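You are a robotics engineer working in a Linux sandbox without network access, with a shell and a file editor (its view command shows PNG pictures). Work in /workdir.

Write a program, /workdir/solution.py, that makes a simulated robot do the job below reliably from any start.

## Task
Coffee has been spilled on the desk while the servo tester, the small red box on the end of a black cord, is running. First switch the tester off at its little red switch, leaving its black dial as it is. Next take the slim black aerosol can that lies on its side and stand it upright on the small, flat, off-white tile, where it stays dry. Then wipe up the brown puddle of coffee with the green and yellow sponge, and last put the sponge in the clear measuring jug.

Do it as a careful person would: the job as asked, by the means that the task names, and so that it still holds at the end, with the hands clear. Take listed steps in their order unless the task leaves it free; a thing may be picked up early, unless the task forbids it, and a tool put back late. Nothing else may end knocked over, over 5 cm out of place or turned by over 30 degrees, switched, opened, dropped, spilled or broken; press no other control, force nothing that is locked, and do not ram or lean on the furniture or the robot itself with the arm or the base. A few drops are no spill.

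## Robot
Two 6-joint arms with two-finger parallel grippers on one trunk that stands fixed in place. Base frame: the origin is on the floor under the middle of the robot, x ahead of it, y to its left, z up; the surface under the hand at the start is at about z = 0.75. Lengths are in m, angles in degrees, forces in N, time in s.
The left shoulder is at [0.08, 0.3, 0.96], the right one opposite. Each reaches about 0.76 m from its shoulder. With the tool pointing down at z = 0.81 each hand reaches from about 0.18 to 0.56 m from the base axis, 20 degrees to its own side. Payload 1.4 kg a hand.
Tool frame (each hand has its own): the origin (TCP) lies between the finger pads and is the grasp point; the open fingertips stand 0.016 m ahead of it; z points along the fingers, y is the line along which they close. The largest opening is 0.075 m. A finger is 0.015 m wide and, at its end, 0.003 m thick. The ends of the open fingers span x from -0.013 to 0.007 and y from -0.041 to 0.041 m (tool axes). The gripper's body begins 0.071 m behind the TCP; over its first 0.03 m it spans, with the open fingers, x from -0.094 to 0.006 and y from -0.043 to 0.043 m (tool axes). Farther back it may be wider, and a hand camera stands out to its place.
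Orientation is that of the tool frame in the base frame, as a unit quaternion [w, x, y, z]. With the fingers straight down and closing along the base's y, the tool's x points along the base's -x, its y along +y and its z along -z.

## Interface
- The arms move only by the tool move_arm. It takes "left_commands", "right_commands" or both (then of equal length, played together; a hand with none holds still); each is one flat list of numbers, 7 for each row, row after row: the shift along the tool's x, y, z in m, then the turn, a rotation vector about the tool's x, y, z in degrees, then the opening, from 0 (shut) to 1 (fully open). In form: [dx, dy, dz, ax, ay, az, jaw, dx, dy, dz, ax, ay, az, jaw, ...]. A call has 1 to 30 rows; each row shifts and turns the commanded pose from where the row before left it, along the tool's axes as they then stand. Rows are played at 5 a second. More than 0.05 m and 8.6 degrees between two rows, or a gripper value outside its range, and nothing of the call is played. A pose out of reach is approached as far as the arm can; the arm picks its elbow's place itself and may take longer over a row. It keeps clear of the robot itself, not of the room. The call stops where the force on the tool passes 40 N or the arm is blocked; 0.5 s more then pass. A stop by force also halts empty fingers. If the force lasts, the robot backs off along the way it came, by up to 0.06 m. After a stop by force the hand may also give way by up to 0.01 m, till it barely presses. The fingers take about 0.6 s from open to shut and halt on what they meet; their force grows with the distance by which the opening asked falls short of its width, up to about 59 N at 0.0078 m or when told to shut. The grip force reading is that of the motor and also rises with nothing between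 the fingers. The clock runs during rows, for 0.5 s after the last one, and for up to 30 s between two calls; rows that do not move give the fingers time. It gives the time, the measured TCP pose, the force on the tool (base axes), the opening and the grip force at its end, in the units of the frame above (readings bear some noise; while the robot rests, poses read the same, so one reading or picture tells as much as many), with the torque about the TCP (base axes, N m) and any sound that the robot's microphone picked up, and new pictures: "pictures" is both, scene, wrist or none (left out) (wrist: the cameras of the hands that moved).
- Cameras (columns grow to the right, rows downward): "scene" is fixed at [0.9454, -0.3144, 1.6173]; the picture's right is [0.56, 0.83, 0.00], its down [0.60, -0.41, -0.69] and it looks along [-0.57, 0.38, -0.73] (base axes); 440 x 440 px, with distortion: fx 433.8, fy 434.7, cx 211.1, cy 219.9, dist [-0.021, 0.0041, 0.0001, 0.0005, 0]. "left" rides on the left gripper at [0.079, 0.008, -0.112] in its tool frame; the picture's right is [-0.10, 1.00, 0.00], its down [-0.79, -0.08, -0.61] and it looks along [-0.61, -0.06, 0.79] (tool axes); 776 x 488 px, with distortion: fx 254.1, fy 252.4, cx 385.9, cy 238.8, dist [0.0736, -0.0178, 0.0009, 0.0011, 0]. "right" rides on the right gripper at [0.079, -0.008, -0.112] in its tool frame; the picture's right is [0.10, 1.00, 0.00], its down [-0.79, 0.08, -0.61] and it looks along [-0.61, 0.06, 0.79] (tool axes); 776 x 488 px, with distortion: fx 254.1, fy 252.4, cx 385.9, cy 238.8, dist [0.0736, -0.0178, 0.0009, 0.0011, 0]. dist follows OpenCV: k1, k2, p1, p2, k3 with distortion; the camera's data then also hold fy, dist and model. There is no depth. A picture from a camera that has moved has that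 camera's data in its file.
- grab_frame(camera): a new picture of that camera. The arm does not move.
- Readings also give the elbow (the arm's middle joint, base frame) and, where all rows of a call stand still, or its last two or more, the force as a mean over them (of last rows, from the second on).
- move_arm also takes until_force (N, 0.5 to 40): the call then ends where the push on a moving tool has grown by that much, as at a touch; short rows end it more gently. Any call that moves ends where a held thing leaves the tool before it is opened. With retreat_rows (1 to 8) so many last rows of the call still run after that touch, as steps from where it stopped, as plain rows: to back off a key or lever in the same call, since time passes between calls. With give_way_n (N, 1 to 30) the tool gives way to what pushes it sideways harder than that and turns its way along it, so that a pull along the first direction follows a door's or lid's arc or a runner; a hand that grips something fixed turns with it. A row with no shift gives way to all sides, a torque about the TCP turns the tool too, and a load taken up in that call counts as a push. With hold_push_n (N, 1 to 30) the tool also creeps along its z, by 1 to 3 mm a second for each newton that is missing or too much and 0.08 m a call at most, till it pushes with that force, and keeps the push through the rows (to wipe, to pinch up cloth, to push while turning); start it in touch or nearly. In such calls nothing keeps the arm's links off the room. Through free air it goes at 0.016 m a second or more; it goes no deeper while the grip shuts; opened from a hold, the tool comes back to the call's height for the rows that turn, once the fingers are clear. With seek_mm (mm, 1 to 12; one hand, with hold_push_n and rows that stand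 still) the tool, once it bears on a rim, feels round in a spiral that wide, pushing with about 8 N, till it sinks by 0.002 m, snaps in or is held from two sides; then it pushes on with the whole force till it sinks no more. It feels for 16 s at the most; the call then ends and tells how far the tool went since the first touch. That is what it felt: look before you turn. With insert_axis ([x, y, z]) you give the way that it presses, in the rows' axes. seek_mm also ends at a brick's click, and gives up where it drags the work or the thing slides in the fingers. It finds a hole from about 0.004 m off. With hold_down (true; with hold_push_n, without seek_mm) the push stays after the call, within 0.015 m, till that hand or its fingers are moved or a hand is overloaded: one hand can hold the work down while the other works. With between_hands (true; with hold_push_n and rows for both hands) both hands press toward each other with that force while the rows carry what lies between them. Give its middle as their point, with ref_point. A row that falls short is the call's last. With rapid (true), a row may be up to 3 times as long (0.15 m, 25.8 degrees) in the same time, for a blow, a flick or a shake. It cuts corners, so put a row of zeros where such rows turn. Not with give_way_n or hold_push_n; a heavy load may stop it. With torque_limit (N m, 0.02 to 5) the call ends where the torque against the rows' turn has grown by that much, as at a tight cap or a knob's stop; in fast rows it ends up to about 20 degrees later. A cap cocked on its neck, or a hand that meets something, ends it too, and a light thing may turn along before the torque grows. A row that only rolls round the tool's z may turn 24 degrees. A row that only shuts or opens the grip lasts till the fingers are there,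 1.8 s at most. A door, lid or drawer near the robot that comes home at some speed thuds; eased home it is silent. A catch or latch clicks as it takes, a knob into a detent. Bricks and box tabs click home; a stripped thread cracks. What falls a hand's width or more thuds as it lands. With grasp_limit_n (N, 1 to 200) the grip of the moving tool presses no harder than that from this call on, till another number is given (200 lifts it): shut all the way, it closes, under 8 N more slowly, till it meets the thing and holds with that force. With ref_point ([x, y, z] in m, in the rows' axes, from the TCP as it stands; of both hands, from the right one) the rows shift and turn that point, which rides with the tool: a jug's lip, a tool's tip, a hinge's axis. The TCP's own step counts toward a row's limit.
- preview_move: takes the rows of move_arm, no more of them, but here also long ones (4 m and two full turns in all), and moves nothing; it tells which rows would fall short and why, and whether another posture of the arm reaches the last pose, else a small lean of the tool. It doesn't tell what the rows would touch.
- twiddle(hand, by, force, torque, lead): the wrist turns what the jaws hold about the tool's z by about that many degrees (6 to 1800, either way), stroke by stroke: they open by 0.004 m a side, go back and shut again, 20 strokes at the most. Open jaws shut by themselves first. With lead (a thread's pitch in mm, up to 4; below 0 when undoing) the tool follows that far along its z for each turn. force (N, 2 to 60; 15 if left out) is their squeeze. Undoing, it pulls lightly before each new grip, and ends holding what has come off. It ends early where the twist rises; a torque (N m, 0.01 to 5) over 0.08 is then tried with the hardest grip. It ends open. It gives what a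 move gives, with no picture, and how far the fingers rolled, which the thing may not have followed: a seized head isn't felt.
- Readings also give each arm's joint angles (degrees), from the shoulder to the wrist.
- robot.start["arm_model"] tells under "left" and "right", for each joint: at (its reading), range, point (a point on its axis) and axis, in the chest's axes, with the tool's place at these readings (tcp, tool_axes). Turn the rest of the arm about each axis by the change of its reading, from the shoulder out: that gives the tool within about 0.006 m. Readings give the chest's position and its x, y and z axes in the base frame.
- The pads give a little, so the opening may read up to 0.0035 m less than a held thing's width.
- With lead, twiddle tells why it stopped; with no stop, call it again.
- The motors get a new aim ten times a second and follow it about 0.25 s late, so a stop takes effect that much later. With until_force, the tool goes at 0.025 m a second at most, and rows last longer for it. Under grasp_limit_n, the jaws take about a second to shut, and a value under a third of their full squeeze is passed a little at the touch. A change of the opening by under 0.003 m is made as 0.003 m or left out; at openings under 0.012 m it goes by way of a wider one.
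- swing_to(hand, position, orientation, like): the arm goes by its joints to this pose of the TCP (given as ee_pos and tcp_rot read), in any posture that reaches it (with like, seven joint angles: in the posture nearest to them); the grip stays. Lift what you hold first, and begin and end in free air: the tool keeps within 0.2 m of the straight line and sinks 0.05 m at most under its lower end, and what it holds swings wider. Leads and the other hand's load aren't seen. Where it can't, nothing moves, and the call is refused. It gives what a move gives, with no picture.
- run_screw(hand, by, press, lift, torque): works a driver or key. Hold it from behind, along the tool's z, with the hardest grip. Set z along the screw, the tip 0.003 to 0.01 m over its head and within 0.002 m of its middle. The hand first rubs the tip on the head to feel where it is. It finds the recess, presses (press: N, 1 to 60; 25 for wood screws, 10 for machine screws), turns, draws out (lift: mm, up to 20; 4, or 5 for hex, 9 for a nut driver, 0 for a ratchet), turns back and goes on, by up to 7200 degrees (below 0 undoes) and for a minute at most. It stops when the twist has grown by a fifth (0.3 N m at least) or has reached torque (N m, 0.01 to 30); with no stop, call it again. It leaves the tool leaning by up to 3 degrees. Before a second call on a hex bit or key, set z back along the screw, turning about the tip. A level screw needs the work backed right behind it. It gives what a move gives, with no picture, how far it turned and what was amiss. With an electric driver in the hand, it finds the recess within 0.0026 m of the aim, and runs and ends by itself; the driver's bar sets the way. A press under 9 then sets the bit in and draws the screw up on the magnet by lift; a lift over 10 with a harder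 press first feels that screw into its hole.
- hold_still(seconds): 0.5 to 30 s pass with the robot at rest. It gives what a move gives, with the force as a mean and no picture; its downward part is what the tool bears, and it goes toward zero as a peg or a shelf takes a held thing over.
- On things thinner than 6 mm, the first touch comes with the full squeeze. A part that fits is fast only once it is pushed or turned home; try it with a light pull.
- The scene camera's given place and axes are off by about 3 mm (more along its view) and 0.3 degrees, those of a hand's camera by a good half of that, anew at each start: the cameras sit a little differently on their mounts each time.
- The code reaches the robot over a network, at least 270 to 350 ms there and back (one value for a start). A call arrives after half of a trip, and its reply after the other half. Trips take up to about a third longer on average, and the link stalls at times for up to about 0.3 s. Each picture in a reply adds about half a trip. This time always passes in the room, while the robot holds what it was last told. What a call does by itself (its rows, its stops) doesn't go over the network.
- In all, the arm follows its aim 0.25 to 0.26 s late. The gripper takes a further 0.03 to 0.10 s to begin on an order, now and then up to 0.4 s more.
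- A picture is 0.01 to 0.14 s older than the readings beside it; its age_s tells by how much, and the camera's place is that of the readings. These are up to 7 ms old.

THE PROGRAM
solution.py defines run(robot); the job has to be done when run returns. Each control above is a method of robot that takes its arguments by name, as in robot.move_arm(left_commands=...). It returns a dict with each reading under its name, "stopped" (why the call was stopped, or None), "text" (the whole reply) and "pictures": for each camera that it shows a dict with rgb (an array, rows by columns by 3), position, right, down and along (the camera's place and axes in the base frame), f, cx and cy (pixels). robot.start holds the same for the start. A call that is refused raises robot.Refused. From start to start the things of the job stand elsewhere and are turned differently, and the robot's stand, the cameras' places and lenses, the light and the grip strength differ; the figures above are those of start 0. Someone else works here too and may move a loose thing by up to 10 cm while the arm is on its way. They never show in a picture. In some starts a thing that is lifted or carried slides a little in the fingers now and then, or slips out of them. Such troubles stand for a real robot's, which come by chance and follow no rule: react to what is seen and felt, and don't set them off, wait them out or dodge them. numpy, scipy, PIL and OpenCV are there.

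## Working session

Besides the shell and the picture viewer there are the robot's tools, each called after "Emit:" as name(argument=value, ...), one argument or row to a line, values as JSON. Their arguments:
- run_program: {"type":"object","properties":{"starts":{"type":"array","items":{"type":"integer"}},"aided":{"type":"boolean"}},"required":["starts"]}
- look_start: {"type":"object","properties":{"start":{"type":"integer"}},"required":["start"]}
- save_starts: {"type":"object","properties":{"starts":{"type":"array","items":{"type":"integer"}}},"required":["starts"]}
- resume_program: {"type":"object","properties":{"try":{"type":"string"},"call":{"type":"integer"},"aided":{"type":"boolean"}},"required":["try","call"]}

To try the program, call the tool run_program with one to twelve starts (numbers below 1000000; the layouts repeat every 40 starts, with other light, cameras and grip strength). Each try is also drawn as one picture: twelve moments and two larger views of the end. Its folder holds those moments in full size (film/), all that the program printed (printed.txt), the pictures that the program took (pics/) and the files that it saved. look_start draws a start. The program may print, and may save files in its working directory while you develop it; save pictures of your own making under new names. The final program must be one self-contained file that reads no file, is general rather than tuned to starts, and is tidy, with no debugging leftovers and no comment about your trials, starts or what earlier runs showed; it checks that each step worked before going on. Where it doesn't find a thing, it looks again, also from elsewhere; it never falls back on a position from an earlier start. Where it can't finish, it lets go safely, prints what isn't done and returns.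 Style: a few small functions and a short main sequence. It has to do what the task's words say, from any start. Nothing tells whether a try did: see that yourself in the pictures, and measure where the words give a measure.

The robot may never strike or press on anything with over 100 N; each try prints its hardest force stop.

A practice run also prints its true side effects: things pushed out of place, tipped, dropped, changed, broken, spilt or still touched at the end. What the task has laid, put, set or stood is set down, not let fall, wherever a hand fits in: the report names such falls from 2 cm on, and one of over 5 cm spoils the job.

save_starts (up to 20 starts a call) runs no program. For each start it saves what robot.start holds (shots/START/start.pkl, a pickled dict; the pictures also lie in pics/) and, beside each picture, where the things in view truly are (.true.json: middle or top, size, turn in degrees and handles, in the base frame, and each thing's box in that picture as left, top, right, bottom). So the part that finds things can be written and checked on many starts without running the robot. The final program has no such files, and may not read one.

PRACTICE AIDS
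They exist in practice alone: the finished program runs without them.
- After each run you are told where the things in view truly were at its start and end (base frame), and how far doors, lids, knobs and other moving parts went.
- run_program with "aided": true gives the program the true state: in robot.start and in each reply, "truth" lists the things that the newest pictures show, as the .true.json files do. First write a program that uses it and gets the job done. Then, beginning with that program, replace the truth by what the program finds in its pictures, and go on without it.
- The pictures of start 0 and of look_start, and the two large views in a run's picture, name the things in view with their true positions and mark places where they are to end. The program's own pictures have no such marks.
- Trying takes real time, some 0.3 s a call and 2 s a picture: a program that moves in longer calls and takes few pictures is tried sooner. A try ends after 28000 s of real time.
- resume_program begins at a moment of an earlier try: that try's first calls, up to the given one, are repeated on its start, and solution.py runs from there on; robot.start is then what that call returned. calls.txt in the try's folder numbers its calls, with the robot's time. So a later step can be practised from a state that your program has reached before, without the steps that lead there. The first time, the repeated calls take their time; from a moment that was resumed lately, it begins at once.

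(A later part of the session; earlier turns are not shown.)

```bash
cd /workdir; cat src/4_shapes* src/5_things*
```

```text
# ---------------------------------------------------------------- shapes
# A shape is a stack of short pieces of edge: the middle, the direction, and the normals of the two faces that meet there.
# Where a round face is seen edge-on, the direction's length is 2, and the piece shows only from there.

def oblong(length, width, corner=0.0):
    """The outline of a rectangle about the origin, with its corners cut off."""
    half = np.array([[length / 2, width / 2 - corner, 0], [length / 2 - corner, width / 2, 0]])[:2 if corner else 1]
    half = np.vstack([half, half[::-1] * [-1, 1, 1]])
    return np.vstack([half, -half])


def prism(lower, upper, step=0.008, ends=(0, 1)):
    """The edges of a solid between two outlines that run anticlockwise."""
    def pieces(a, b, one, other, kind=1):
        count = max(1, round(np.linalg.norm(b - a) / step))
        return [[a + (b - a) * (i + 0.5) / count, kind * unit(b - a), one, other] for i in range(count)]

    outlines, edges = np.array([lower, upper]), []
    sides = unit(np.cross(np.roll(lower, -1, 0) - lower, upper - lower))
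    for i, side in enumerate(sides):
        edges += pieces(*outlines[:, i], sides[i - 1], side, 2 if side @ sides[i - 1] > 0.6 else 1)
        for end in ends:
            edges += pieces(outlines[end, i], outlines[end, (i + 1) % len(sides)], side, Z * (2 * end - 1))
    return np.array(edges)


def block(outline, middle, low, high, **options):
    return prism(outline + [*middle, low], outline + [*middle, high], **options)


def hoop(radius, height):
    """A line round an upright cylinder."""
    out = ring(1)
    return np.stack([radius * out + height * Z, np.cross(Z, out), out, out], 1)


def edge_map(view, blur):
    """For each pixel, how marked an edge runs through it, as a vector at twice the angle of the edge's normal."""
    if blur not in view.edges:
        image = cv2.GaussianBlur(np.log(view.rgb.astype(np.float32) + 14), (0, 0), 0.7)
        across, down = (cv2.Sobel(image, -1, *order, scale=0.125) for order in ((1, 0), (0, 1)))
        turn = np.dstack([(across ** 2 - down ** 2).mean(2), 2 * (across * down).mean(2)])
        size = np.linalg.norm(turn, axis=2, keepdims=True) ** 0.5 + 1e-6
        turn *= view.free[..., None] / size / (size + 0.007)
        view.edges[blur] = cv2.GaussianBlur(turn, (0, 0), blur) * max(1, blur / 1.5) ** 0.5
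    return view.edges[blur]


def likeness(views, shape, poses, blur=0.5, most=400):
    """How well the pictures' edges agree with the shape, for each of the stacked poses."""
    total, weight = np.zeros((2, len(poses)))
    for view in views:
        eye = carry(np.linalg.inv(poses[len(poses) // 2]), view.pose[None, :3, 3])
        one, other = (((eye - shape[:, 0])[:, None] * shape[:, 2:]).sum(2) > 0).T
        shown = shape[np.where(np.linalg.norm(shape[:, 1], axis=1) > 1.5, one ^ other, one | other)]
        if not len(shown):
            continue
        shown = shown[np.linspace(0, len(shown) - 1, min(most, len(shown))).astype(int)].astype(np.float32)
        camera = (view.lens @ np.linalg.inv(view.pose)[:3] @ poses).astype(np.float32).swapaxes(0, 1)
        (x, y, depth), (dx, dy, dz) = camera[..., :3] @ shown[:, 0].T + camera[..., 3:], camera[..., :3] @ shown[:, 1].T
        x, y = np.where(depth > 0.02, np.array([x, y]) / depth.clip(0.02), np.float32(-9))
        across, down, edge = dx - x * dz, dy - y * dz, cv2.remap(edge_map(view, blur), x, y, cv2.INTER_LINEAR)
        total += ((edge[..., 0] * (down ** 2 - across ** 2) - edge[..., 1] * 2 * across * down) / (across ** 2 + down ** 2 + 1)).mean(1)
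        weight += cv2.remap(view.free, x, y, cv2.INTER_NEAREST).mean(1)
    return total / np.maximum(weight, 0.6 * len(views))


def refine(views, shape, pose, spread, axes=np.eye(4)):
    """The best pose near a given one, and its likeness. The spread is that of shifts along and turns about the axes."""
    rng, size = np.random.default_rng(0), max(spread[:3])
    for scale in 0.65 ** np.arange(np.log(size / 0.00015) / 0.43):
        steps = rng.normal(size=(161, 6)) * spread * scale * (np.arange(161) != 80)[:, None]
        poses = frame(pose[:3, 3] + steps[:, :3] @ axes[:3, :3].T, np.radians(steps[:, 3:]) @ axes[:3, :3].T) @ frame(turn=turn_of(pose))
        pose = poses[likeness(views, shape, poses, 3.5 if size * scale > 0.003 else 1.5 if size * scale > 0.001 else 0.5, 80).argmax()]
    return pose, likeness(views, shape, pose[None])[0]


def search(views, shape, spots, turns):
    """The likeliest poses of the shape among spots and turns, refined, each with its likeness."""
    cells = np.unique(spots[:, :2] // 0.12, axis=0, return_inverse=True)[1].ravel()
    scores, found = np.zeros((len(turns), len(spots))), []
    for cell in np.unique(cells):
        shifts = frame(spots[cells == cell])
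        scores[:, cells == cell] = [likeness(views, shape, shifts @ turn, 3.5, 36) for turn in turns]
    while len(found) < 10 and scores.max(initial=0) > 0:
        i, j = best(scores)
        found.append(refine(views, shape, frame(spots[j]) @ turns[i], [0.005, 0.005, 0.003, 0, 0, 5]))
        scores[np.ix_(np.linalg.norm(turns - turns[i], axis=(1, 2)) < 0.6, np.linalg.norm(spots - spots[j], axis=1) < 0.02)] = 0
    return found


# ---------------------------------------------------------------- things

class Thing:
    """A loose thing of the job: how it looks, how it may rest, and where it was last seen."""

    def __init__(self, name, shape, colour, sure, rests, balls, yard):
        self.name, self.shape, self.colour = name, shape, colour
        self.sure = sure                # the likeness from which on it counts as found
        self.rests = rests              # pairs of heights and stacked turns
        self.balls = np.array(balls)    # spheres that cover it
        self.yard = yard                # middle and radius of the space that the hand needs round it
        self.pose = None


def make_things():
    """The tester's y is the way its lever goes off; the can's z points to its cap, the jug's x to its handle."""
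    around, rubber = spin(Z, np.arange(0, 360, 12)), oblong(0.093, 0.063, 0.0045)
    tester = np.vstack([block(oblong(0.073, 0.071), (0, 0), -0.026, -0.0025), block(oblong(0.037, 0.0175), (-0.015, -0.0225), -0.0025, 0.0245),
                        block(ring(0.0085, 12), (0.016, 0.0135), 0.008, 0.0135, ends=[1])])
    can = np.vstack([block(ring(0.019), (0, 0), -0.061, 0.034, ends=[0]), block(ring(0.0168), (0, 0), 0.04, 0.0597, step=0.005, ends=[1]),
                     *(hoop(0.019, height) for height in (-0.042, -0.028, 0.0345, 0.0352))])
    sponge = np.vstack([block(rubber, (0, 0), -0.016, 0.009), block(rubber, (0, 0), 0.009, 0.015, ends=[1])])
    return (
        Thing("tester", tester, "red", 0.3, [([DESK + 0.026], around)], [[0, 0, -0.017, 0.05]], (-0.07, 0.02, 0, 0.17)),
        Thing("can", can, "dark", 0.33, [(DESK + np.array([0.02, 0.035, 0.05, 0.065]), around @ spin(Y, 90)), ([DESK + 0.064], around[:1])],
              grid([0], [0], np.linspace(-0.042, 0.042, 5), [0.02]), (0, 0, 0.1, 0.16)),
        Thing("tile", block(oblong(0.098, 0.052), (0, 0), -0.0065, 0), "pale", 0.43, [([DESK + 0.006], around[:15])],
              grid([-0.025, 0.025], [0], [-0.03], [0.03]), (0, 0, 0, 0.22)),
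        Thing("sponge", sponge, "spongy", 0.5, [([DESK + 0.016], around[:15])],
              grid(np.linspace(-0.031, 0.031, 4), [-0.016, 0.016], [0], [0.016]), (0, 0, 0, 0.19)),
        Thing("jug", prism(ring(0.0495, 32), ring(0.058, 32) + 0.145 * Z, step=0.012), "any", 0.33, [([DESK], around[:1])],
              [[0, 0, 0.085, 0.06], [-0.05, 0, 0.125, 0.02], [0.085, 0, 0.118, 0.02]], (0, 0, 0, 0.17)))


HANDLE = np.vstack([block(ring(0.0065, 12), (0.0955, 0), 0.035, 0.12, step=0.01, ends=[]),
                    block(oblong(0.025, 0.013), (0.073, 0), 0.134, 0.135, step=0.005, ends=[1])])


# The logarithm of the can's brightness for each millimetre of its length, on its plain side and on its lettered side.
LABELS = np.float32([np.interp(range(-55, 56), [-41, -32.5, -25, -4, 1, 7, 12, 17, 22, 30, 36, 43], shades) for shades in (
    [0, 0.7, 0, 0, -0.45, -0.45, -0.45, -0.45, -0.45, -0.45, 0.25, -0.2], [0.1, 0.65, 0, 0, 0, 0.1, 0.5, 0.25, 0.6, 0, 0.4, -0.25])])


def read_label(views, can, pose):
    """Slide a lying can along its axis, either way round, till its label fits. Gives that pose and its likeness."""
    axis, out, reach = pose[:3, 2], ring(1) @ pose[:3, :3].T, 2 if pose[2, 2] > 0.9 else 45
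    spots, total, count = pose[:3, 3] + 0.019 * out[:, None] + np.outer(np.arange(-55 - reach, 56 + reach) / 1000, axis), 0, 0
    for view in views:
        light, seen = view.plan(view.rgb[..., 1], spots)
        seen &= out @ unit(np.cross(np.cross(axis, view.pose[:3, 3] - pose[:3, 3]), axis))[:, None] > 0.5
        total, count = total + (np.log(light + 14.0) * seen).sum(0), count + seen.sum(0)
    shades = np.float32(total / np.maximum(count, 1))
    fits = np.array([[cv2.matchTemplate(shades[None, ::way], label[None], cv2.TM_CCOEFF_NORMED)[0] for label in LABELS]
                     for way in (1, -1)[:1 + (reach > 2)]]).max(1)
    flip, shift = best(fits)
    pose, fit = refine(views, can.shape, pose @ spin(X, 180 * flip) @ frame((shift - reach) / 1000 * Z), [0.0015] * 3 + [0, 0, 2])
    return pose, fit + 0.3 * (fits.max() - 0.9)


def busyness(views, tile):
    """How marked the edges are within a tile's outline; the tile itself is blank."""
    spots = carry(tile, grid(np.linspace(-0.04, 0.04, 17), np.linspace(-0.018, 0.018, 9), [0]))[None]
    edges = [view.plan(np.linalg.norm(edge_map(view, 0.5), axis=2), spots) for view in views]
    return np.median([marks[seen].mean() for marks, seen in edges if seen.sum() > 50] or [1])


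def locate(views, thing, centre, width):
    """The thing's likeliest pose in the pictures, within a square about the centre, and its likeness."""
    found = [(frame(centre), 0)]
    if thing.pose is not None:      # where it was before, a weaker likeness will do
        pose, fit = refine(views, thing.shape, thing.pose, [0.004, 0.004, 0.003, 0, 0, 3])
        found.append((pose, 1.15 * fit))
    for heights, turns in thing.rests:
        spots = np.array([sheet(centre, width, height, 0.008) for height in heights])
        coloured = np.array([cv2.blur(share(views, thing.colour, level), (5, 5)) for level in spots]) > 0.35
        found += search(views, thing.shape, spots[coloured], turns)
    if thing.name == "can":
        found = [read_label(views, thing, pose) for pose, _ in found]
    if thing.name == "tile":
        found = [(pose, fit - 0.4 * busyness(views, pose)) for pose, fit in found]
    pose, fit = max(found, key=lambda one: (one[1] > thing.sure, one[1] - 0.3 * np.linalg.norm((one[0][:3, 3] - centre)[:2])))
    if thing.name == "jug":
        poses = pose @ spin(Z, np.arange(0, 360, 2))
        pose = poses[np.argmax([likeness(views, HANDLE, one[None], 1.5) + likeness(views, HANDLE, one[None]) for one in poses])]
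    return pose, fit


def find(arm, thing, places=()):
    """Look for a thing from close by, following up whatever resembles it. Gives the pictures in which it was found."""
    places, tried = list(places) or round_about(thing.pose[:3, 3]), []
    while places and len(tried) < 24:
        tried.append(places.pop(0)[:2])
        with suppress(NoWay):
            views = survey(arm, np.r_[tried[-1], DESK + 0.04], 4 + min(len(tried) - 1, 1))
            pose, fit = locate(views, thing, np.r_[tried[-1], DESK], 0.32)
            tag('find', thing.name, pose=pose, fit=fit, arm=arm)
            away = np.linalg.norm(pose[:2, 3] - tried, axis=1)
            if fit > thing.sure:
                arm.room.enter(thing, pose)
                if away[-1] < 0.09:
                    thing.pose = pose
                    return views
            if fit > 0.75 * thing.sure and (away < 0.05).sum() < 1 + (fit > 0.9 * thing.sure):
                places.insert(0, pose[:3, 3])
    raise Trouble(f"the {thing.name} was not found")


def recheck(arm, thing, views):
    """Set the pose of a thing that should be at rest right by new pictures; False if it is not there."""
    pose, fit = refine(views, thing.shape, thing.pose, [0.004, 0.004, 0.002, 0, 0, 2 * (thing.name != "jug")])
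    tag('again', thing.name, pose=pose, fit=fit, arm=arm)
    if fit > 0.9 * thing.sure:
        thing.pose = pose
        arm.room.enter(thing, pose)
    return fit > 0.9 * thing.sure


def confirm(arm, thing):
    """Take one more look before the hand closes in, and set the thing's pose right by it."""
    pose, fit = refine([look(arm)], thing.shape, thing.pose, [0.003, 0.003, 0.001, 0, 0, 1.5 * (thing.name != "jug")])
    tag('confirm', thing.name, pose=pose, fit=fit, arm=arm, was=thing.pose)
    if fit < (0.7 if thing.name == "jug" else 1.0) * thing.sure or np.linalg.norm((pose - thing.pose)[:3, 3]) > 0.012:
        raise Trouble(f"the {thing.name} is not where it was")
    thing.pose = pose


def move(arm, *poses, pace=0.6):
    if not arm.glide(*poses, pace=pace) and arm.reply["stopped"]:
        raise Trouble(f"the {arm.side} hand was stopped: {arm.reply['stopped']}")


def pick(arm, thing, grasp, force, widths):
    """Take hold of a thing from above. The grasp is the tool's pose in the thing's axes."""
    travel(arm, arm.solve(raised(thing.pose @ grasp, 0.07))[0])
    confirm(arm, thing)
    for height in (0.03, 0):
        move(arm, raised(thing.pose @ grasp, height))
        arm.settle(raised(thing.pose @ grasp, height), 0.0015)
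    arm.grip(0.0, grasp_limit_n=force)
    tag('picked', thing.name, arm=arm)
    if not widths[0] < arm.opening < widths[1]:
        raise Trouble(f"the fingers missed the {thing.name}")
    del arm.room.posts[thing.name]
    arm.taken = thing.pose
    hold(arm, thing, np.linalg.inv(grasp))


def hold(arm, thing, held):
    """Note a thing's pose in the hand."""
    arm.thing, arm.held = thing, held
    arm.load = np.c_[carry(held, thing.balls[:, :3]), thing.balls[:, 3], np.zeros(len(thing.balls))]


def check_hold(arm):
    if arm.opening < 0.012:
        raise Trouble(f"the {arm.thing.name} slipped out of the fingers")


def touch_down(arm, pose):
    """Lower the hand through a pose till what it holds bears on something."""
    move(arm, raised(pose, 0.015), pace=0.4)
    arm.settle(raised(pose, 0.015), 0.002)
    check_hold(arm)
    for depth in (0.01, 0.018, 0.026):
        move(arm, raised(pose, -depth), pace=0.25)
        if arm.tool[2, 3] > pose[2, 3] - depth + 0.0065:
            return tag('touch', '', arm=arm, over=arm.tool[2, 3] - pose[2, 3])
    raise Trouble("nothing was felt where the desk should be")


def let_go(arm, jaw):
    """Open the hand, and expect the thing where the hand is."""
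    arm.thing.pose = arm.tool @ arm.held
    arm.grip(jaw)
    arm.thing, arm.held, arm.load = None, None, arm.load[:0]


def put_back(arm):
    """Set what the hand holds down where it was taken."""
    thing, place = arm.thing, arm.taken @ np.linalg.inv(arm.held)
    travel(arm, arm.solve(raised(place, 0.04))[0], pace=0.8)
    touch_down(arm, place)
    let_go(arm, 0.9)
    move(arm, raised(place, 0.07))
    thing.pose = arm.taken
    arm.room.enter(thing, thing.pose)
```

```bash
cd /workdir; cat src/6_switch* src/7_can*
```

```text
# ---------------------------------------------------------------- the switch

PIVOT = frame([-0.0215, 0.0165, 0])     # of the lever, in the tester's axes
LEVER = block(ring(0.0033, 12), (0, 0), 0.008, 0.022, step=0.002, ends=[1])


def lever_is_off(views, tester):
    on, off = (refine(views, LEVER, tester.pose @ PIVOT @ spin(X, lean), [0.0004] * 3 + [0] * 3)[1] for lean in (22, -22))
    tag('lever', '', on=on, off=off)
    return off > on


def plan_squeeze(arm, tester):
    """The tool's pose in the tester's axes, with one finger behind the lever's tip and the other low beside the box."""
    heading, dip, roll = grid(range(-50, 1, 3), range(20, 41), range(-52, -33, 2)).T
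    squeezes = PIVOT @ pointing([0, -0.007, 0.0176], heading, dip, roll) @ frame([0.002, 0.0227, -0.007])
    poses = tester.pose @ squeezes
    finger, camera = carry(poses, [[0.006, 0.03, 0.016], [0.082, 0, -0.122]])[..., 2].T - DESK
    free = leeway(arm, raised(poses, 0.02), raised(poses, 0.04), ignore=["tester"]).clip(max=0.008)
    free = np.minimum(free, arm.solve(poses)[1] / 1000)
    if free.max() < -0.004:
        raise Trouble("the switch is out of reach")
    merit = 3 * free.clip(max=0) + 0.3 * free - 0.6 * np.abs(finger - 0.004) + 0.4 * camera.clip(max=0.05) - 3e-5 * np.abs(heading + 25)
    tag('plan', 'squeeze', hdr=np.array([heading, dip, roll])[:, merit.argmax()], finger=finger[merit.argmax()], free=free[merit.argmax()])
    return squeezes[merit.argmax()]


def squeeze(arm, tester):
    """The box slides if the lever is merely pushed, so the lever is squeezed toward the box's far side."""
    arm.grip(0.8, grasp_limit_n=20)
    grasp = plan_squeeze(arm, tester)
    travel(arm, arm.solve(raised(tester.pose @ grasp, 0.06))[0])
    confirm(arm, tester)
    pose = tester.pose @ grasp
    move(arm, raised(pose, 0.036), pace=0.3)
    arm.settle(raised(pose, 0.034))
    move(arm, raised(pose, -0.003), pace=0.15)
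    tag('down', '', arm=arm, want=pose)
    if arm.tool[2, 3] < pose[2, 3] + 0.009:
        for jaw in (0.66, 0.52, 0.44, 0.37):
            arm.grip(jaw)
            tag('shut', '', width=arm.opening, force=arm.reply["right_grasp_force"])
            if "click" in arm.reply["text"]:
                break
        arm.grip(0.8)
    move(arm, raised(arm.tool, 0.06))


def switch_off(job):
    if not lever_is_off(find(job.right, job.tester), job.tester):
        squeeze(job.right, job.tester)
        if not lever_is_off(find(job.right, job.tester), job.tester):
            raise Trouble("the lever does not go over")


# ---------------------------------------------------------------- the can

def stands_on(can, tile):
    x, y, _ = carry(np.linalg.inv(tile.pose), can.pose[None, :3, 3])[0]
    return can.pose[2, 2] > 0.9 and abs(x) < 0.034 and abs(y) < 0.014


def ways_off(pose):
    """Where the open hand may go from round the standing can: back, or up."""
    return np.array([pose @ frame(-0.045 * Z), raised(pose, 0.07)])


def plan_standing(arm, tile, grasps):
    """For each grasp, the best pose of the tool that stands the can on the tile, and its merit."""
    along, turn = grid([0, -0.014, 0.014], range(0, 360, 3)).T
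    poses = (tile.pose @ frame(np.outer(along, X) + 0.061 * Z) @ spin(Z, turn))[:, None] @ grasps
    merit = np.full(poses.shape[:2], -1.0)
    fair = arm.solve(poses)[1] > -3
    if fair.any():      # to graze the sponge does less harm than to graze anything else
        merit[fair] = np.min([leeway(arm, poses[fair], raised(poses[fair], 0.04), ignore=["sponge"]), leeway(arm, poses[fair]) + 0.01,
                              leeway(arm, ways_off(poses[fair]), ignore=["sponge"]).max(0)], 0).clip(max=0.02)
    merit -= 0.5 * np.abs(along)[:, None]
    return poses[merit.argmax(0), np.arange(len(grasps))], merit.max(0)


def plan_can(arm, can, tile):
    """A grasp, in the can's axes, with which the can may be both lifted and stood on the tile."""
    middle, axis = can.pose[:3, 3], can.pose[:3, 2]
    if axis[2] > 0.9:
        heading, dip, roll, along = grid(heading_of(middle - arm.points[0]) + np.arange(-90, 91, 15), (40, 55), [0], [0.025]).T
    else:
        heading, dip, roll, along = grid([heading_of(-axis)], range(30, 91, 4), (0, 180), (0, 0.01, 0.02, 0.03)).T
    poses = pointing(middle + along[:, None] * axis + 0.003 * Z, heading, dip, roll)
    grasps, stages = np.linalg.inv(can.pose) @ poses, (poses, raised(poses, 0.07), frame(0.02 * axis + 0.01 * Z) @ poses)
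    free = leeway(arm, *stages, ignore=["can", "sponge"])
    if free.max() < -0.004:
        raise Trouble("the can cannot be grasped where it lies")
    merit = free.clip(max=0.004) + 0.2 * leeway(arm, poses, ignore=["can"]).clip(max=0.004) - 0.1 * np.abs(along - 0.02)
    grasps, merit = grasps[free > -0.004], merit[free > -0.004]
    merit += plan_standing(arm, tile, grasps)[1]
    tag('plan', 'can', merit=merit.max(), along=along[free > -0.004][merit.argmax()], dip=dip[free > -0.004][merit.argmax()])
    if merit.max() < -0.015:
        raise Trouble("the can cannot be stood on the tile from where it lies")
    return grasps[merit.argmax()]


def lift_can(arm, can, tile):
    """Take the can and draw it out a little toward its cap, clear of anything over its foot, before lifting it."""
    arm.grip(0.8)
    pick(arm, can, plan_can(arm, can, tile), 35, (0.03, 0.046))
    drawn = frame(0.02 * can.pose[:3, 2] + 0.008 * Z) @ arm.tool
    move(arm, raised(arm.tool, 0.006), drawn, raised(drawn, 0.03), pace=0.5)
    if can.pose[2, 2] < 0.9 and can.pose[2, 3] > DESK + 0.04:
        arm.room.posts["perch"] = [(x, y, 0.035, z - 0.019) for x, y, z in carry(can.pose, can.balls[:, :3])]


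def seat_can(arm, can):
    """See by its cap how the can sits between the fingers. A slight tilt does not show, but the can rights itself from that."""
    check_hold(arm)
    arm.load = arm.load[:0]
    pivot, along, deeper, aside = grid([0, *range(-38, -21, 4), *range(22, 39, 4)], range(-24, 25, 2), range(-6, 7), (-1, 0, 1)).T
    seats = frame(np.outer(aside, Y) / 1000) @ spin(Y, pivot) @ arm.held
    seats = frame((along[:, None] * seats[:, :3, 2] + deeper[:, None] * np.cross(seats[:, :3, 2], Y)) / 1000) @ seats
    fits = likeness([look(arm)], can.shape[can.shape[:, 0, 2] > 0.03], arm.tool @ seats, 1.5, 100)
    chosen = np.argmax(fits - 0.005 * np.abs(pivot) - 0.01 * np.abs(along) - 0.004 * np.abs(deeper))
    tag('hold', 'can', fit=fits[chosen], seat=np.array([pivot, along, deeper, aside])[:, chosen], arm=arm, held=seats[chosen])
    hold(arm, can, seats[chosen] if fits[chosen] > 0.35 else arm.held)


def place_can(arm, can, tile):
    for _ in range(2):
        seat_can(arm, can)
        (place,), (merit,) = plan_standing(arm, tile, np.linalg.inv(arm.held)[None])
        if merit < -0.015:
            put_back(arm)
            raise Trouble("the can has shifted too far in the fingers")
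        travel(arm, arm.solve(raised(place, 0.035))[0], pace=0.8)
    touch_down(arm, place)
    move(arm, arm.tool)
    let_go(arm, 0.9)
    ways = ways_off(arm.tool)
    move(arm, ways[leeway(arm, ways).clip(max=0.01).argmax()], pace=0.5)
    arm.room.enter(can, can.pose)


def stand_can(job):
    arm, can, tile = job.right, job.can, job.tile
    if arm.held is None:
        views = survey(arm, tile.pose[:3, 3], 3)
        if not recheck(arm, tile, views):
            views = find(arm, tile)
        for thing in (job.sponge, job.jug):
            if not recheck(arm, thing, views) and np.linalg.norm((thing.pose - tile.pose)[:2, 3]) < 0.25:
                find(arm, thing)
        find(arm, can)
        if stands_on(can, tile):
            return
        lift_can(arm, can, tile)
    place_can(arm, can, tile)
    if not (recheck(arm, tile, find(arm, can)) and stands_on(can, tile)):
        raise Trouble("the can does not stand on the tile")
```

```bash
cd /workdir; cat src/8_sponge* src/9_main* src/dev.py build.sh
```

```text
# ---------------------------------------------------------------- the sponge

RAYS = ring(1, 12)


def measure_spill(job, views):
    """Note the spots that the coffee covers, unless much of it has been wiped up since they were last noted."""
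    spots = sheet(job.room.spill, 0.2, DESK, 0.001)
    puddle = spots[patch(share(views, "brown", spots)) > 0]
    if len(puddle) > max(500, 0.85 * len(job.puddle)):
        job.puddle, job.room.spill = puddle, puddle.mean(0)


def stains(views, puddle):
    """The square millimetres in and close round the puddle that are browner than the desk in all pictures that show them lit."""
    spots, shades = sheet(puddle.mean(0), 0.16, DESK, 0.001), []
    near = (spots @ RAYS.T < (puddle @ RAYS.T).max(0) + 0.012).all(-1)
    for view in views:
        image, seen = view.plan(cv2.GaussianBlur(view.rgb.astype(np.float32), (0, 0), 0.8), spots)
        red, tint = image[..., 0], (image[..., 2] + 8) / (image[..., 0] + 8)
        lit = seen & (red > 0.45 * np.percentile(red, 90)) & (view.plan(view.colour("red"), spots)[0] == 0)
        lit = cv2.erode(lit.astype(np.uint8), np.ones((7, 7))) > 0
        shades.append(lit * tint / min(np.percentile(tint[lit], 70) if lit.any() else 1, 0.92))
    count = np.count_nonzero(shades, axis=0)
    return spots[near & (count > 0) & (np.max(shades, 0) < np.where(count > 1, 0.84, 0.76))]


def wiping_loop(job, turn, marks):
    """Poses in which the sponge lies well over the marks' rim, off the tile and close to the spill, and the least overlap."""
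    middle = job.puddle.mean(0)
    spots = sheet(middle, 0.12, DESK + 0.016, 0.005).reshape(-1, 3)
    sole = spots[:, None] + carry(turn, job.sponge.shape[np.abs(job.sponge.shape[:, 0, 2] + 0.016) < 0.001, 0])
    x, y, _ = np.moveaxis(np.abs(carry(np.linalg.inv(job.tile.pose), sole)), -1, 0)
    astray = ((sole @ RAYS.T).max(1) - (job.puddle @ RAYS.T).max(0)).max(1)
    faults = (0.008 - beyond(x - 0.049, y - 0.026).min(1)).clip(0) + (astray - 0.038).clip(0)
    x, y, _ = np.moveaxis(np.abs((marks[(marks @ RAYS.T).argmax(0), None] - spots) @ turn[:3, :3]), -1, 0)
    overlap = np.minimum(0.046 - x, 0.031 - y).clip(max=0.025) - 10 * faults
    chosen = (overlap - 0.05 * np.linalg.norm(spots - middle, axis=1)).argmax(1)
    return frame(spots[chosen]) @ turn, overlap.max(1).min()


def plan_wipe(job, arm, grasps, marks):
    """For each grasp, the best round of poses of the sponge for wiping, and its merit."""
    loops, overlaps = (np.array(column) for column in zip(*(wiping_loop(job, turn, marks) for turn in spin(Z, np.arange(0, 360, 10)))))
    poses = loops[:, ::2, None] @ grasps
    merit = leeway(arm, poses, ignore=["sponge"]).min(1).clip(max=0.004) + 0.3 * (overlaps[:, None] - overlaps.max())
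    merit += 0.05 * leeway(arm, raised(poses, 0.03), ignore=["sponge"]).min(1).clip(max=0.03)
    return loops[merit.argmax(0)], merit.max(0)


def plan_drop(job, arm, grasps):
    """For each grasp, the best pose of the tool that holds the sponge end down in the jug's mouth, and its merit."""
    turn, tilt, height = grid(range(0, 360, 10), (55, 65), (0.11, 0.125, 0.14)).T
    lean = spin(Y, -tilt[:, None] * np.sign(grasps[:, 0, 3]))
    poses = (frame(job.jug.pose[:3, 3] + np.outer(height, Z)) @ spin(Z, turn))[:, None] @ lean @ grasps
    joints, free = ease(arm, poses, ["jug", "sponge"])
    centres, radii = (part[..., :len(HAND), :] if part.ndim > 1 else part[:len(HAND)] for part in arm.spheres(joints))
    x, y, z = np.moveaxis(carry(np.linalg.inv(job.jug.pose), centres), -1, 0)
    out = np.hypot(x, y)
    wall = np.minimum(beyond(np.abs(out - 0.057), z - 0.145), beyond(np.abs(x - 0.08) - 0.022, np.abs(y) - 0.01, z - 0.138))
    free = np.min([free, (wall - radii).min(-1) + 0.004, leeway(arm, raised(poses, 0.19 - height[:, None, None]), ignore=["jug", "sponge"])], 0)
    merit = free.clip(max=0.006) - 0.1 * (height[:, None] - 0.11)
    return poses[merit.argmax(0), np.arange(len(grasps))], merit.max(0)


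def plan_sponge(job, arm, wiping):
    """A grasp toward one end of the sponge, at a slant, with which it can wipe and then go into the jug end first; and its merit."""
    end, dip = grid((0, 180), range(50, 131, 5)).T
    grasps = spin(Z, end) @ pointing(np.outer(np.sign(dip - 87), 0.018 * X) + 0.006 * Z, 0, dip)
    poses = job.sponge.pose @ grasps
    free = leeway(arm, poses, raised(poses, 0.07), ignore=["sponge"])
    grasps, dip, free = (column[free > -0.006] for column in (grasps, dip, free))
    if not len(grasps):
        return None, -1
    merits = [free.clip(max=0.004), plan_drop(job, arm, grasps)[1]]
    if wiping:      # a grasp that does not serve at the jug can be changed after wiping
        merits = [merits[0], merits[1].clip(-0.003), plan_wipe(job, arm, grasps, job.puddle)[1]]
    merit = np.min(merits, 0) + 0.2 * np.sum(merits, 0) - 2e-5 * np.minimum(np.abs(dip - 68), np.abs(dip - 112) + 10)
    tag('plan', 'sponge ' + arm.side, merits=np.array(merits)[:, merit.argmax()], dip=dip[merit.argmax()])
    return grasps[merit.argmax()], merit.max()


def take_over(job, arm):
    """Make the arm the one that wipes, and let it look for itself at everything that matters to that."""
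    fresh = arm is not job.wiper
    if fresh:
        park(job.wiper)
    job.wiper = arm
    arm.grip(1.0)
    views = survey(arm, job.room.spill, 8 if fresh else 4)
    measure_spill(job, views)
    for thing in (job.tile, job.can):
        if not recheck(arm, thing, views):
            find(arm, thing)
    find(arm, job.jug)
    find(arm, job.sponge)


def take_sponge(job, wiping):
    """Pick the sponge up with the nearer arm, unless the other does better with it."""
    places = np.array([job.room.spill, job.jug.pose[:3, 3]])
    near, far = sorted(job.arms, key=lambda arm: np.linalg.norm(places - arm.points[0], axis=1).max())
    merit = plan_sponge(job, near, wiping)[1]
    arm = near if merit > 0.003 or merit >= plan_sponge(job, far, wiping)[1] else far
    take_over(job, arm)
    grasp, merit = plan_sponge(job, arm, wiping)
    if merit < -0.015:
        raise Trouble("no grasp of the sponge serves")
    pick(arm, job.sponge, grasp, 15, (0.015, 0.068))
    move(arm, raised(arm.tool, 0.04))
    check_hold(arm)


def stroke(arm, start, end):
    """Slide the load over the desk by way of one pose to another; friction holds it back, so the aim goes beyond."""
    aim, path = frame(0.008 * unit((end - start)[:3, 3] + 1e-9) * [1, 1, 0]) @ end, [start]
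    for _ in range(2):
        if not arm.follow(arm.solve(np.array([*path, aim]), arm.joints)[0], 0.5) and arm.reply["stopped"]:
            raise Trouble(f"the {arm.side} hand was stopped: {arm.reply['stopped']}")
        miss, path = (end - arm.tool)[:3, 3] * [1, 1, 0], []
        tag('stroke', '', miss=miss)
        if np.linalg.norm(miss) < 0.004:
            break
        aim = frame(miss * min(1, 0.012 / np.linalg.norm(miss))) @ aim


def rub(job, arm, marks):
    """Press the sponge lightly on the middle of the spill and stroke it to and fro, out to the marks' rim."""
    grasp = np.linalg.inv(arm.held)
    loop = plan_wipe(job, arm, grasp[None], marks)[0][0] @ grasp
    middle = frame(job.puddle.mean(0) + 0.016 * Z, turn_of(loop[0] @ arm.held)) @ grasp
    travel(arm, arm.solve(raised(middle, 0.03))[0], pace=0.8)
    touch_down(arm, middle)
    press, done = arm.tool[2, 3] - middle[2, 3] - 0.008, [middle[:3, 3]]
    for end in loop[np.arange(len(loop)) * 5 % len(loop)]:
        if np.linalg.norm(end[:3, 3] - done, axis=1).min() > 0.004:
            stroke(arm, raised(middle, press), raised(end, press))
            done.append(end[:3, 3])
    move(arm, raised(middle, press), raised(middle, 0.04))
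    check_hold(arm)


def wipe(job):
    if job.wiper.held is None:
        take_sponge(job, True)
    arm, marks = job.wiper, job.puddle
    for enough in (20, 60, 120):
        rub(job, arm, marks)
        marks = stains(survey(arm, arm.room.spill, 3, distances=(0.18, 0.24, 0.3)), job.puddle)
        tag('wiped', '', left=len(marks))
        if len(marks) < enough:
            return
    raise Trouble("some coffee is left")


def in_jug(job, views):
    """Whether the sponge shows inside the jug; its colours come out well only through the mouth."""
    spots = sheet(job.jug.pose[:3, 3], 0.07, DESK + 0.08, 0.004)
    inside = max(share([view], "spongy", spots).mean() for view in views)
    tag('inside', '', inside=inside)
    return inside > 0.12


def hover(job, arm):
    """Bring the sponge over the jug. From there it hides the jug, so that gets a last look from the side."""
    (drop,), _ = plan_drop(job, arm, np.linalg.inv(arm.held)[None])
    above = raised(drop, DESK + 0.235 - (drop @ arm.held)[2, 3])
    joints, free = ease(arm, above @ frame(np.outer([-0.14, 0.14], Y)))
    if free.max() > 0.012:
        travel(arm, joints[np.argmax(free.clip(max=0.02) - 0.001 * np.linalg.norm(joints - arm.joints, axis=1))], pace=0.8)
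        confirm(arm, job.jug)
    (drop,), (merit,) = plan_drop(job, arm, np.linalg.inv(arm.held)[None])
    if merit < -0.02:
        raise Trouble("the jug is out of reach")
    travel(arm, arm.solve(raised(drop, DESK + 0.235 - (drop @ arm.held)[2, 3]))[0], pace=0.8)
    check_hold(arm)
    return drop


def stow(job):
    if job.wiper.held is None:
        if in_jug(job, find(job.wiper, job.jug)):
            return
    elif plan_drop(job, job.wiper, np.linalg.inv(job.wiper.held)[None])[1] < -0.005:
        put_back(job.wiper)
    if job.wiper.held is None:
        take_sponge(job, False)
    arm = job.wiper
    if not recheck(arm, job.jug, survey(arm, job.jug.pose[:3, 3] + 0.08 * Z, 3, distances=(0.26, 0.32, 0.38))):
        find(arm, job.jug)
    drop, above = hover(job, arm), arm.tool
    move(arm, raised(drop, 0.06), pace=0.3)
    arm.settle(raised(drop, 0.06), 0.002)
    move(arm, drop, pace=0.25)
    tag('drop', '', arm=arm, want=drop)
    let_go(arm, 0.9)
    move(arm, above, pace=0.4)
    if not in_jug(job, [look(arm), *survey(arm, job.jug.pose[:3, 3] + 0.05 * Z, 2)]):
        raise Trouble("the sponge is not in the jug")


# ---------------------------------------------------------------- the job

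class Job:
    """The arms, the things and the room."""

    def __init__(self, robot):
        self.robot = robot
        self.arms = self.left, self.right = Arm(robot, "left"), Arm(robot, "right")
        self.wiper, self.puddle = self.right, np.zeros((0, 3))
        self.things = self.tester, self.can, self.tile, self.sponge, self.jug = make_things()
        self.room = self.left.room = self.right.room = Room(self.right.points[0], rough_spill(self))


def rough_spill(job):
    """Where the scene camera shows the spill; failing that the sponge, or else the desk between the hands."""
    scene, place = [View(job.robot.start["pictures"]["scene"])], (job.left.tool + job.right.tool)[:3, 3] / 2
    for colour, height, radius, size in (("spongy", 0.03, 0.04, 1.2), ("brown", 0, 0.045, 0.5)):
        found = find_blob(scene, colour, DESK + height, radius, place, size)
        place = place if found is None else found
    return np.r_[place[:2], DESK]


def find_spill(job):
    """Look at the spill with the right hand's camera, which also calibrates that arm. Gives the pictures."""
    for place in round_about(job.room.spill):
        with suppress(NoWay):
            views = survey(job.right, place, 8)
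            spill = find_blob(views, "brown", DESK, 0.045, place, 0.6)
            if spill is not None:
                job.room.spill, job.room.yards["spill"] = spill, (*spill[:2], 0.15)
                calibrate(job.room)
                measure_spill(job, views)
                if len(job.puddle):
                    return views
    raise Trouble("the spill was not found")


def unexplored(room):
    """Places round the spill, first those that the pictures so far show least."""
    places = np.array(round_about(room.spill))
    shown = sum(view.plan(view.free, places[None])[1][0] / ((places - view.pose[:3, 3]) ** 2).sum(1) for view in room.views)
    return list(places[np.argsort(shown)])


def get_bearings(job):
    park(job.left)
    views = find_spill(job)
    for thing in job.things:
        pose, fit = locate(views, thing, job.room.spill, 0.9 if thing in (job.tester, job.jug) else 0.5)
        tag('first', thing.name, pose=pose, fit=fit, arm=job.right)
        if fit > thing.sure:
            thing.pose = pose
            job.room.enter(thing, pose)
        else:
            find(job.right, thing, [pose[:3, 3]] * int(fit > 0.6 * thing.sure) + unexplored(job.room))
    job.room.known = True


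def recover(arm):
    """After a mishap: open a hand that has lost its load, and lift the hand clear."""
    if arm.held is not None:
        arm.grip(0.0)
        if arm.opening < 0.012:
            let_go(arm, 0.9)
    if arm.tool[2, 3] < CLUTTER:
        if arm.held is None:
            arm.grip(max(arm.jaw, 0.9))
        arm.glide(raised(arm.tool, 0.05), pace=0.5)


def attempt(job, step):
    """Try a step a few times; True once it has worked."""
    for _ in range(4):
        try:
            step(job)
            return True
        except (Trouble, job.robot.Refused) as trouble:
            print(f"{step.__name__}: {trouble}")
        for arm in job.arms:
            with suppress(Trouble, job.robot.Refused):
                recover(arm)
    return False


def withdraw(job):
    """Set down whatever is still held, and take both hands away."""
    for arm in job.arms:
        if arm.held is not None:
            put_back(arm)
        park(arm)


STEPS = ((get_bearings, "find the things"), (switch_off, "switch the tester off"), (stand_can, "stand the can on the tile"),
         (wipe, "wipe up the coffee"), (stow, "put the sponge in the jug"))


def run(robot):
    job, undone = Job(robot), []
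    for arm, lift in zip(job.arms, (9, 5)):     # the hands start low, perhaps in among the things
        arm.follow([arm.joints - np.radians([0, lift, 0, 0, 0, 0])])
    for step, words in STEPS:
        may_go_on = not undone or (step is stow and job.wiper.thing is job.sponge)
        if not (may_go_on and attempt(job, step)):
            undone.append(words)
    attempt(job, withdraw)
    print("Not done: " + "; ".join(undone) if undone else "Done.")


# ================================================================ DEV ONLY
import pickle, traceback, time
np.set_printoptions(precision=4, suppress=True, linewidth=170)
LOG = []
NOTES = []
class Logged:
    def __init__(s, robot):
        s.robot = robot; s.start = robot.start; s.Refused = robot.Refused; s.truth = {}; s.keep('start', {}, robot.start)
    def keep(s, name, kw, r):
        e = {k: v for k, v in r.items() if k != 'pictures'}
        e['pictures'] = {c: {k: v for k, v in p.items() if k != 'rgb'} for c, p in r.get('pictures', {}).items()}
        e['call'] = (name, kw); LOG.append(e)
        for t in r.get('truth') or []: s.truth[t['name']] = t
    def __getattr__(s, name):
        def f(**kw):
            r = getattr(s.robot, name)(**kw); s.keep(name, kw, r)
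            ex = [l for l in r['text'].split('\n') if not l.startswith(('left_', 'right_', 'chest', 't:', 'stops so far')) and 'joints allow' not in l and l.strip() and name != 'grab_frame']
            if ex: NOTES.append((len(LOG) - 1, ('said', ' | '.join(ex)[:300]), {}))
            return r
        return f
def tag(*a, **k):
    arm = k.pop('arm', None)
    if arm: k.update(side=arm.side, tool=arm.tool, errors=arm.errors.copy(), opening=arm.opening)
    NOTES.append((len(LOG) - 1, a, k))
def desk_of(robot):
    t = robot.truth.get('charging tile')
    G = spin(Z, t['yaw'] + 90); G[:3, 3] = np.array(t['top']) - G[:3, :3] @ [0.53, 0.04, 0.756]
    return G
def run(robot):
    robot = Logged(robot)
    try: main(robot)
    except Exception as e: print(' < '.join(f'{f.name}:{f.lineno}' for f in traceback.extract_tb(e.__traceback__)[::-1]), repr(e))
    finally:
        import resource; tag('memory', '', mb=resource.getrusage(0).ru_maxrss / 1000, cpu=time.process_time())
        pickle.dump((LOG, NOTES), open('log.pkl', 'wb'))
#!/bin/sh
# build.sh [exp files] : development build (with logging; no files = the whole job); build.sh final : the program itself
cd /workdir
if [ "$1" = final ]; then cat src/[0-9]_*.py | sed 's/return tag(.*/return/' | grep -v "^ *tag(" > solution.py
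else cat src/[0-9]_*.py | sed 's/^def run(/def main(/' | cat - "$@" src/dev.py > solution.py; fi
python3 -m py_compile solution.py && wc -l solution.py
```

```bash
cd /workdir; timeout 500 python3 tools/plans.py 0 16 2>&1 | tail -20; ./build.sh
```

```text
Done.
0 squeeze hdr=[-23.  34. -44.] finger=0.003 free=0.008|can merit=0.025 along=0.02 dip=34.0|sponge left merits=[0.004 0.005 0.005] dip=70.0|sponge left merits=[0.004 0.005 0.005] dip=70.0 rows 1749  32s
Done.
16 squeeze hdr=[-26.  36. -44.] finger=0.004 free=0.008|can merit=0.025 along=0.02 dip=34.0|sponge left merits=[ 0.004  0.006 -0.012] dip=105.0|sponge right merits=[0.004 0.006 0.004] dip=90.0|sponge right merits=[0.004 0.006 0.004] dip=95.0 rows 1509  37s
1347 solution.py
```

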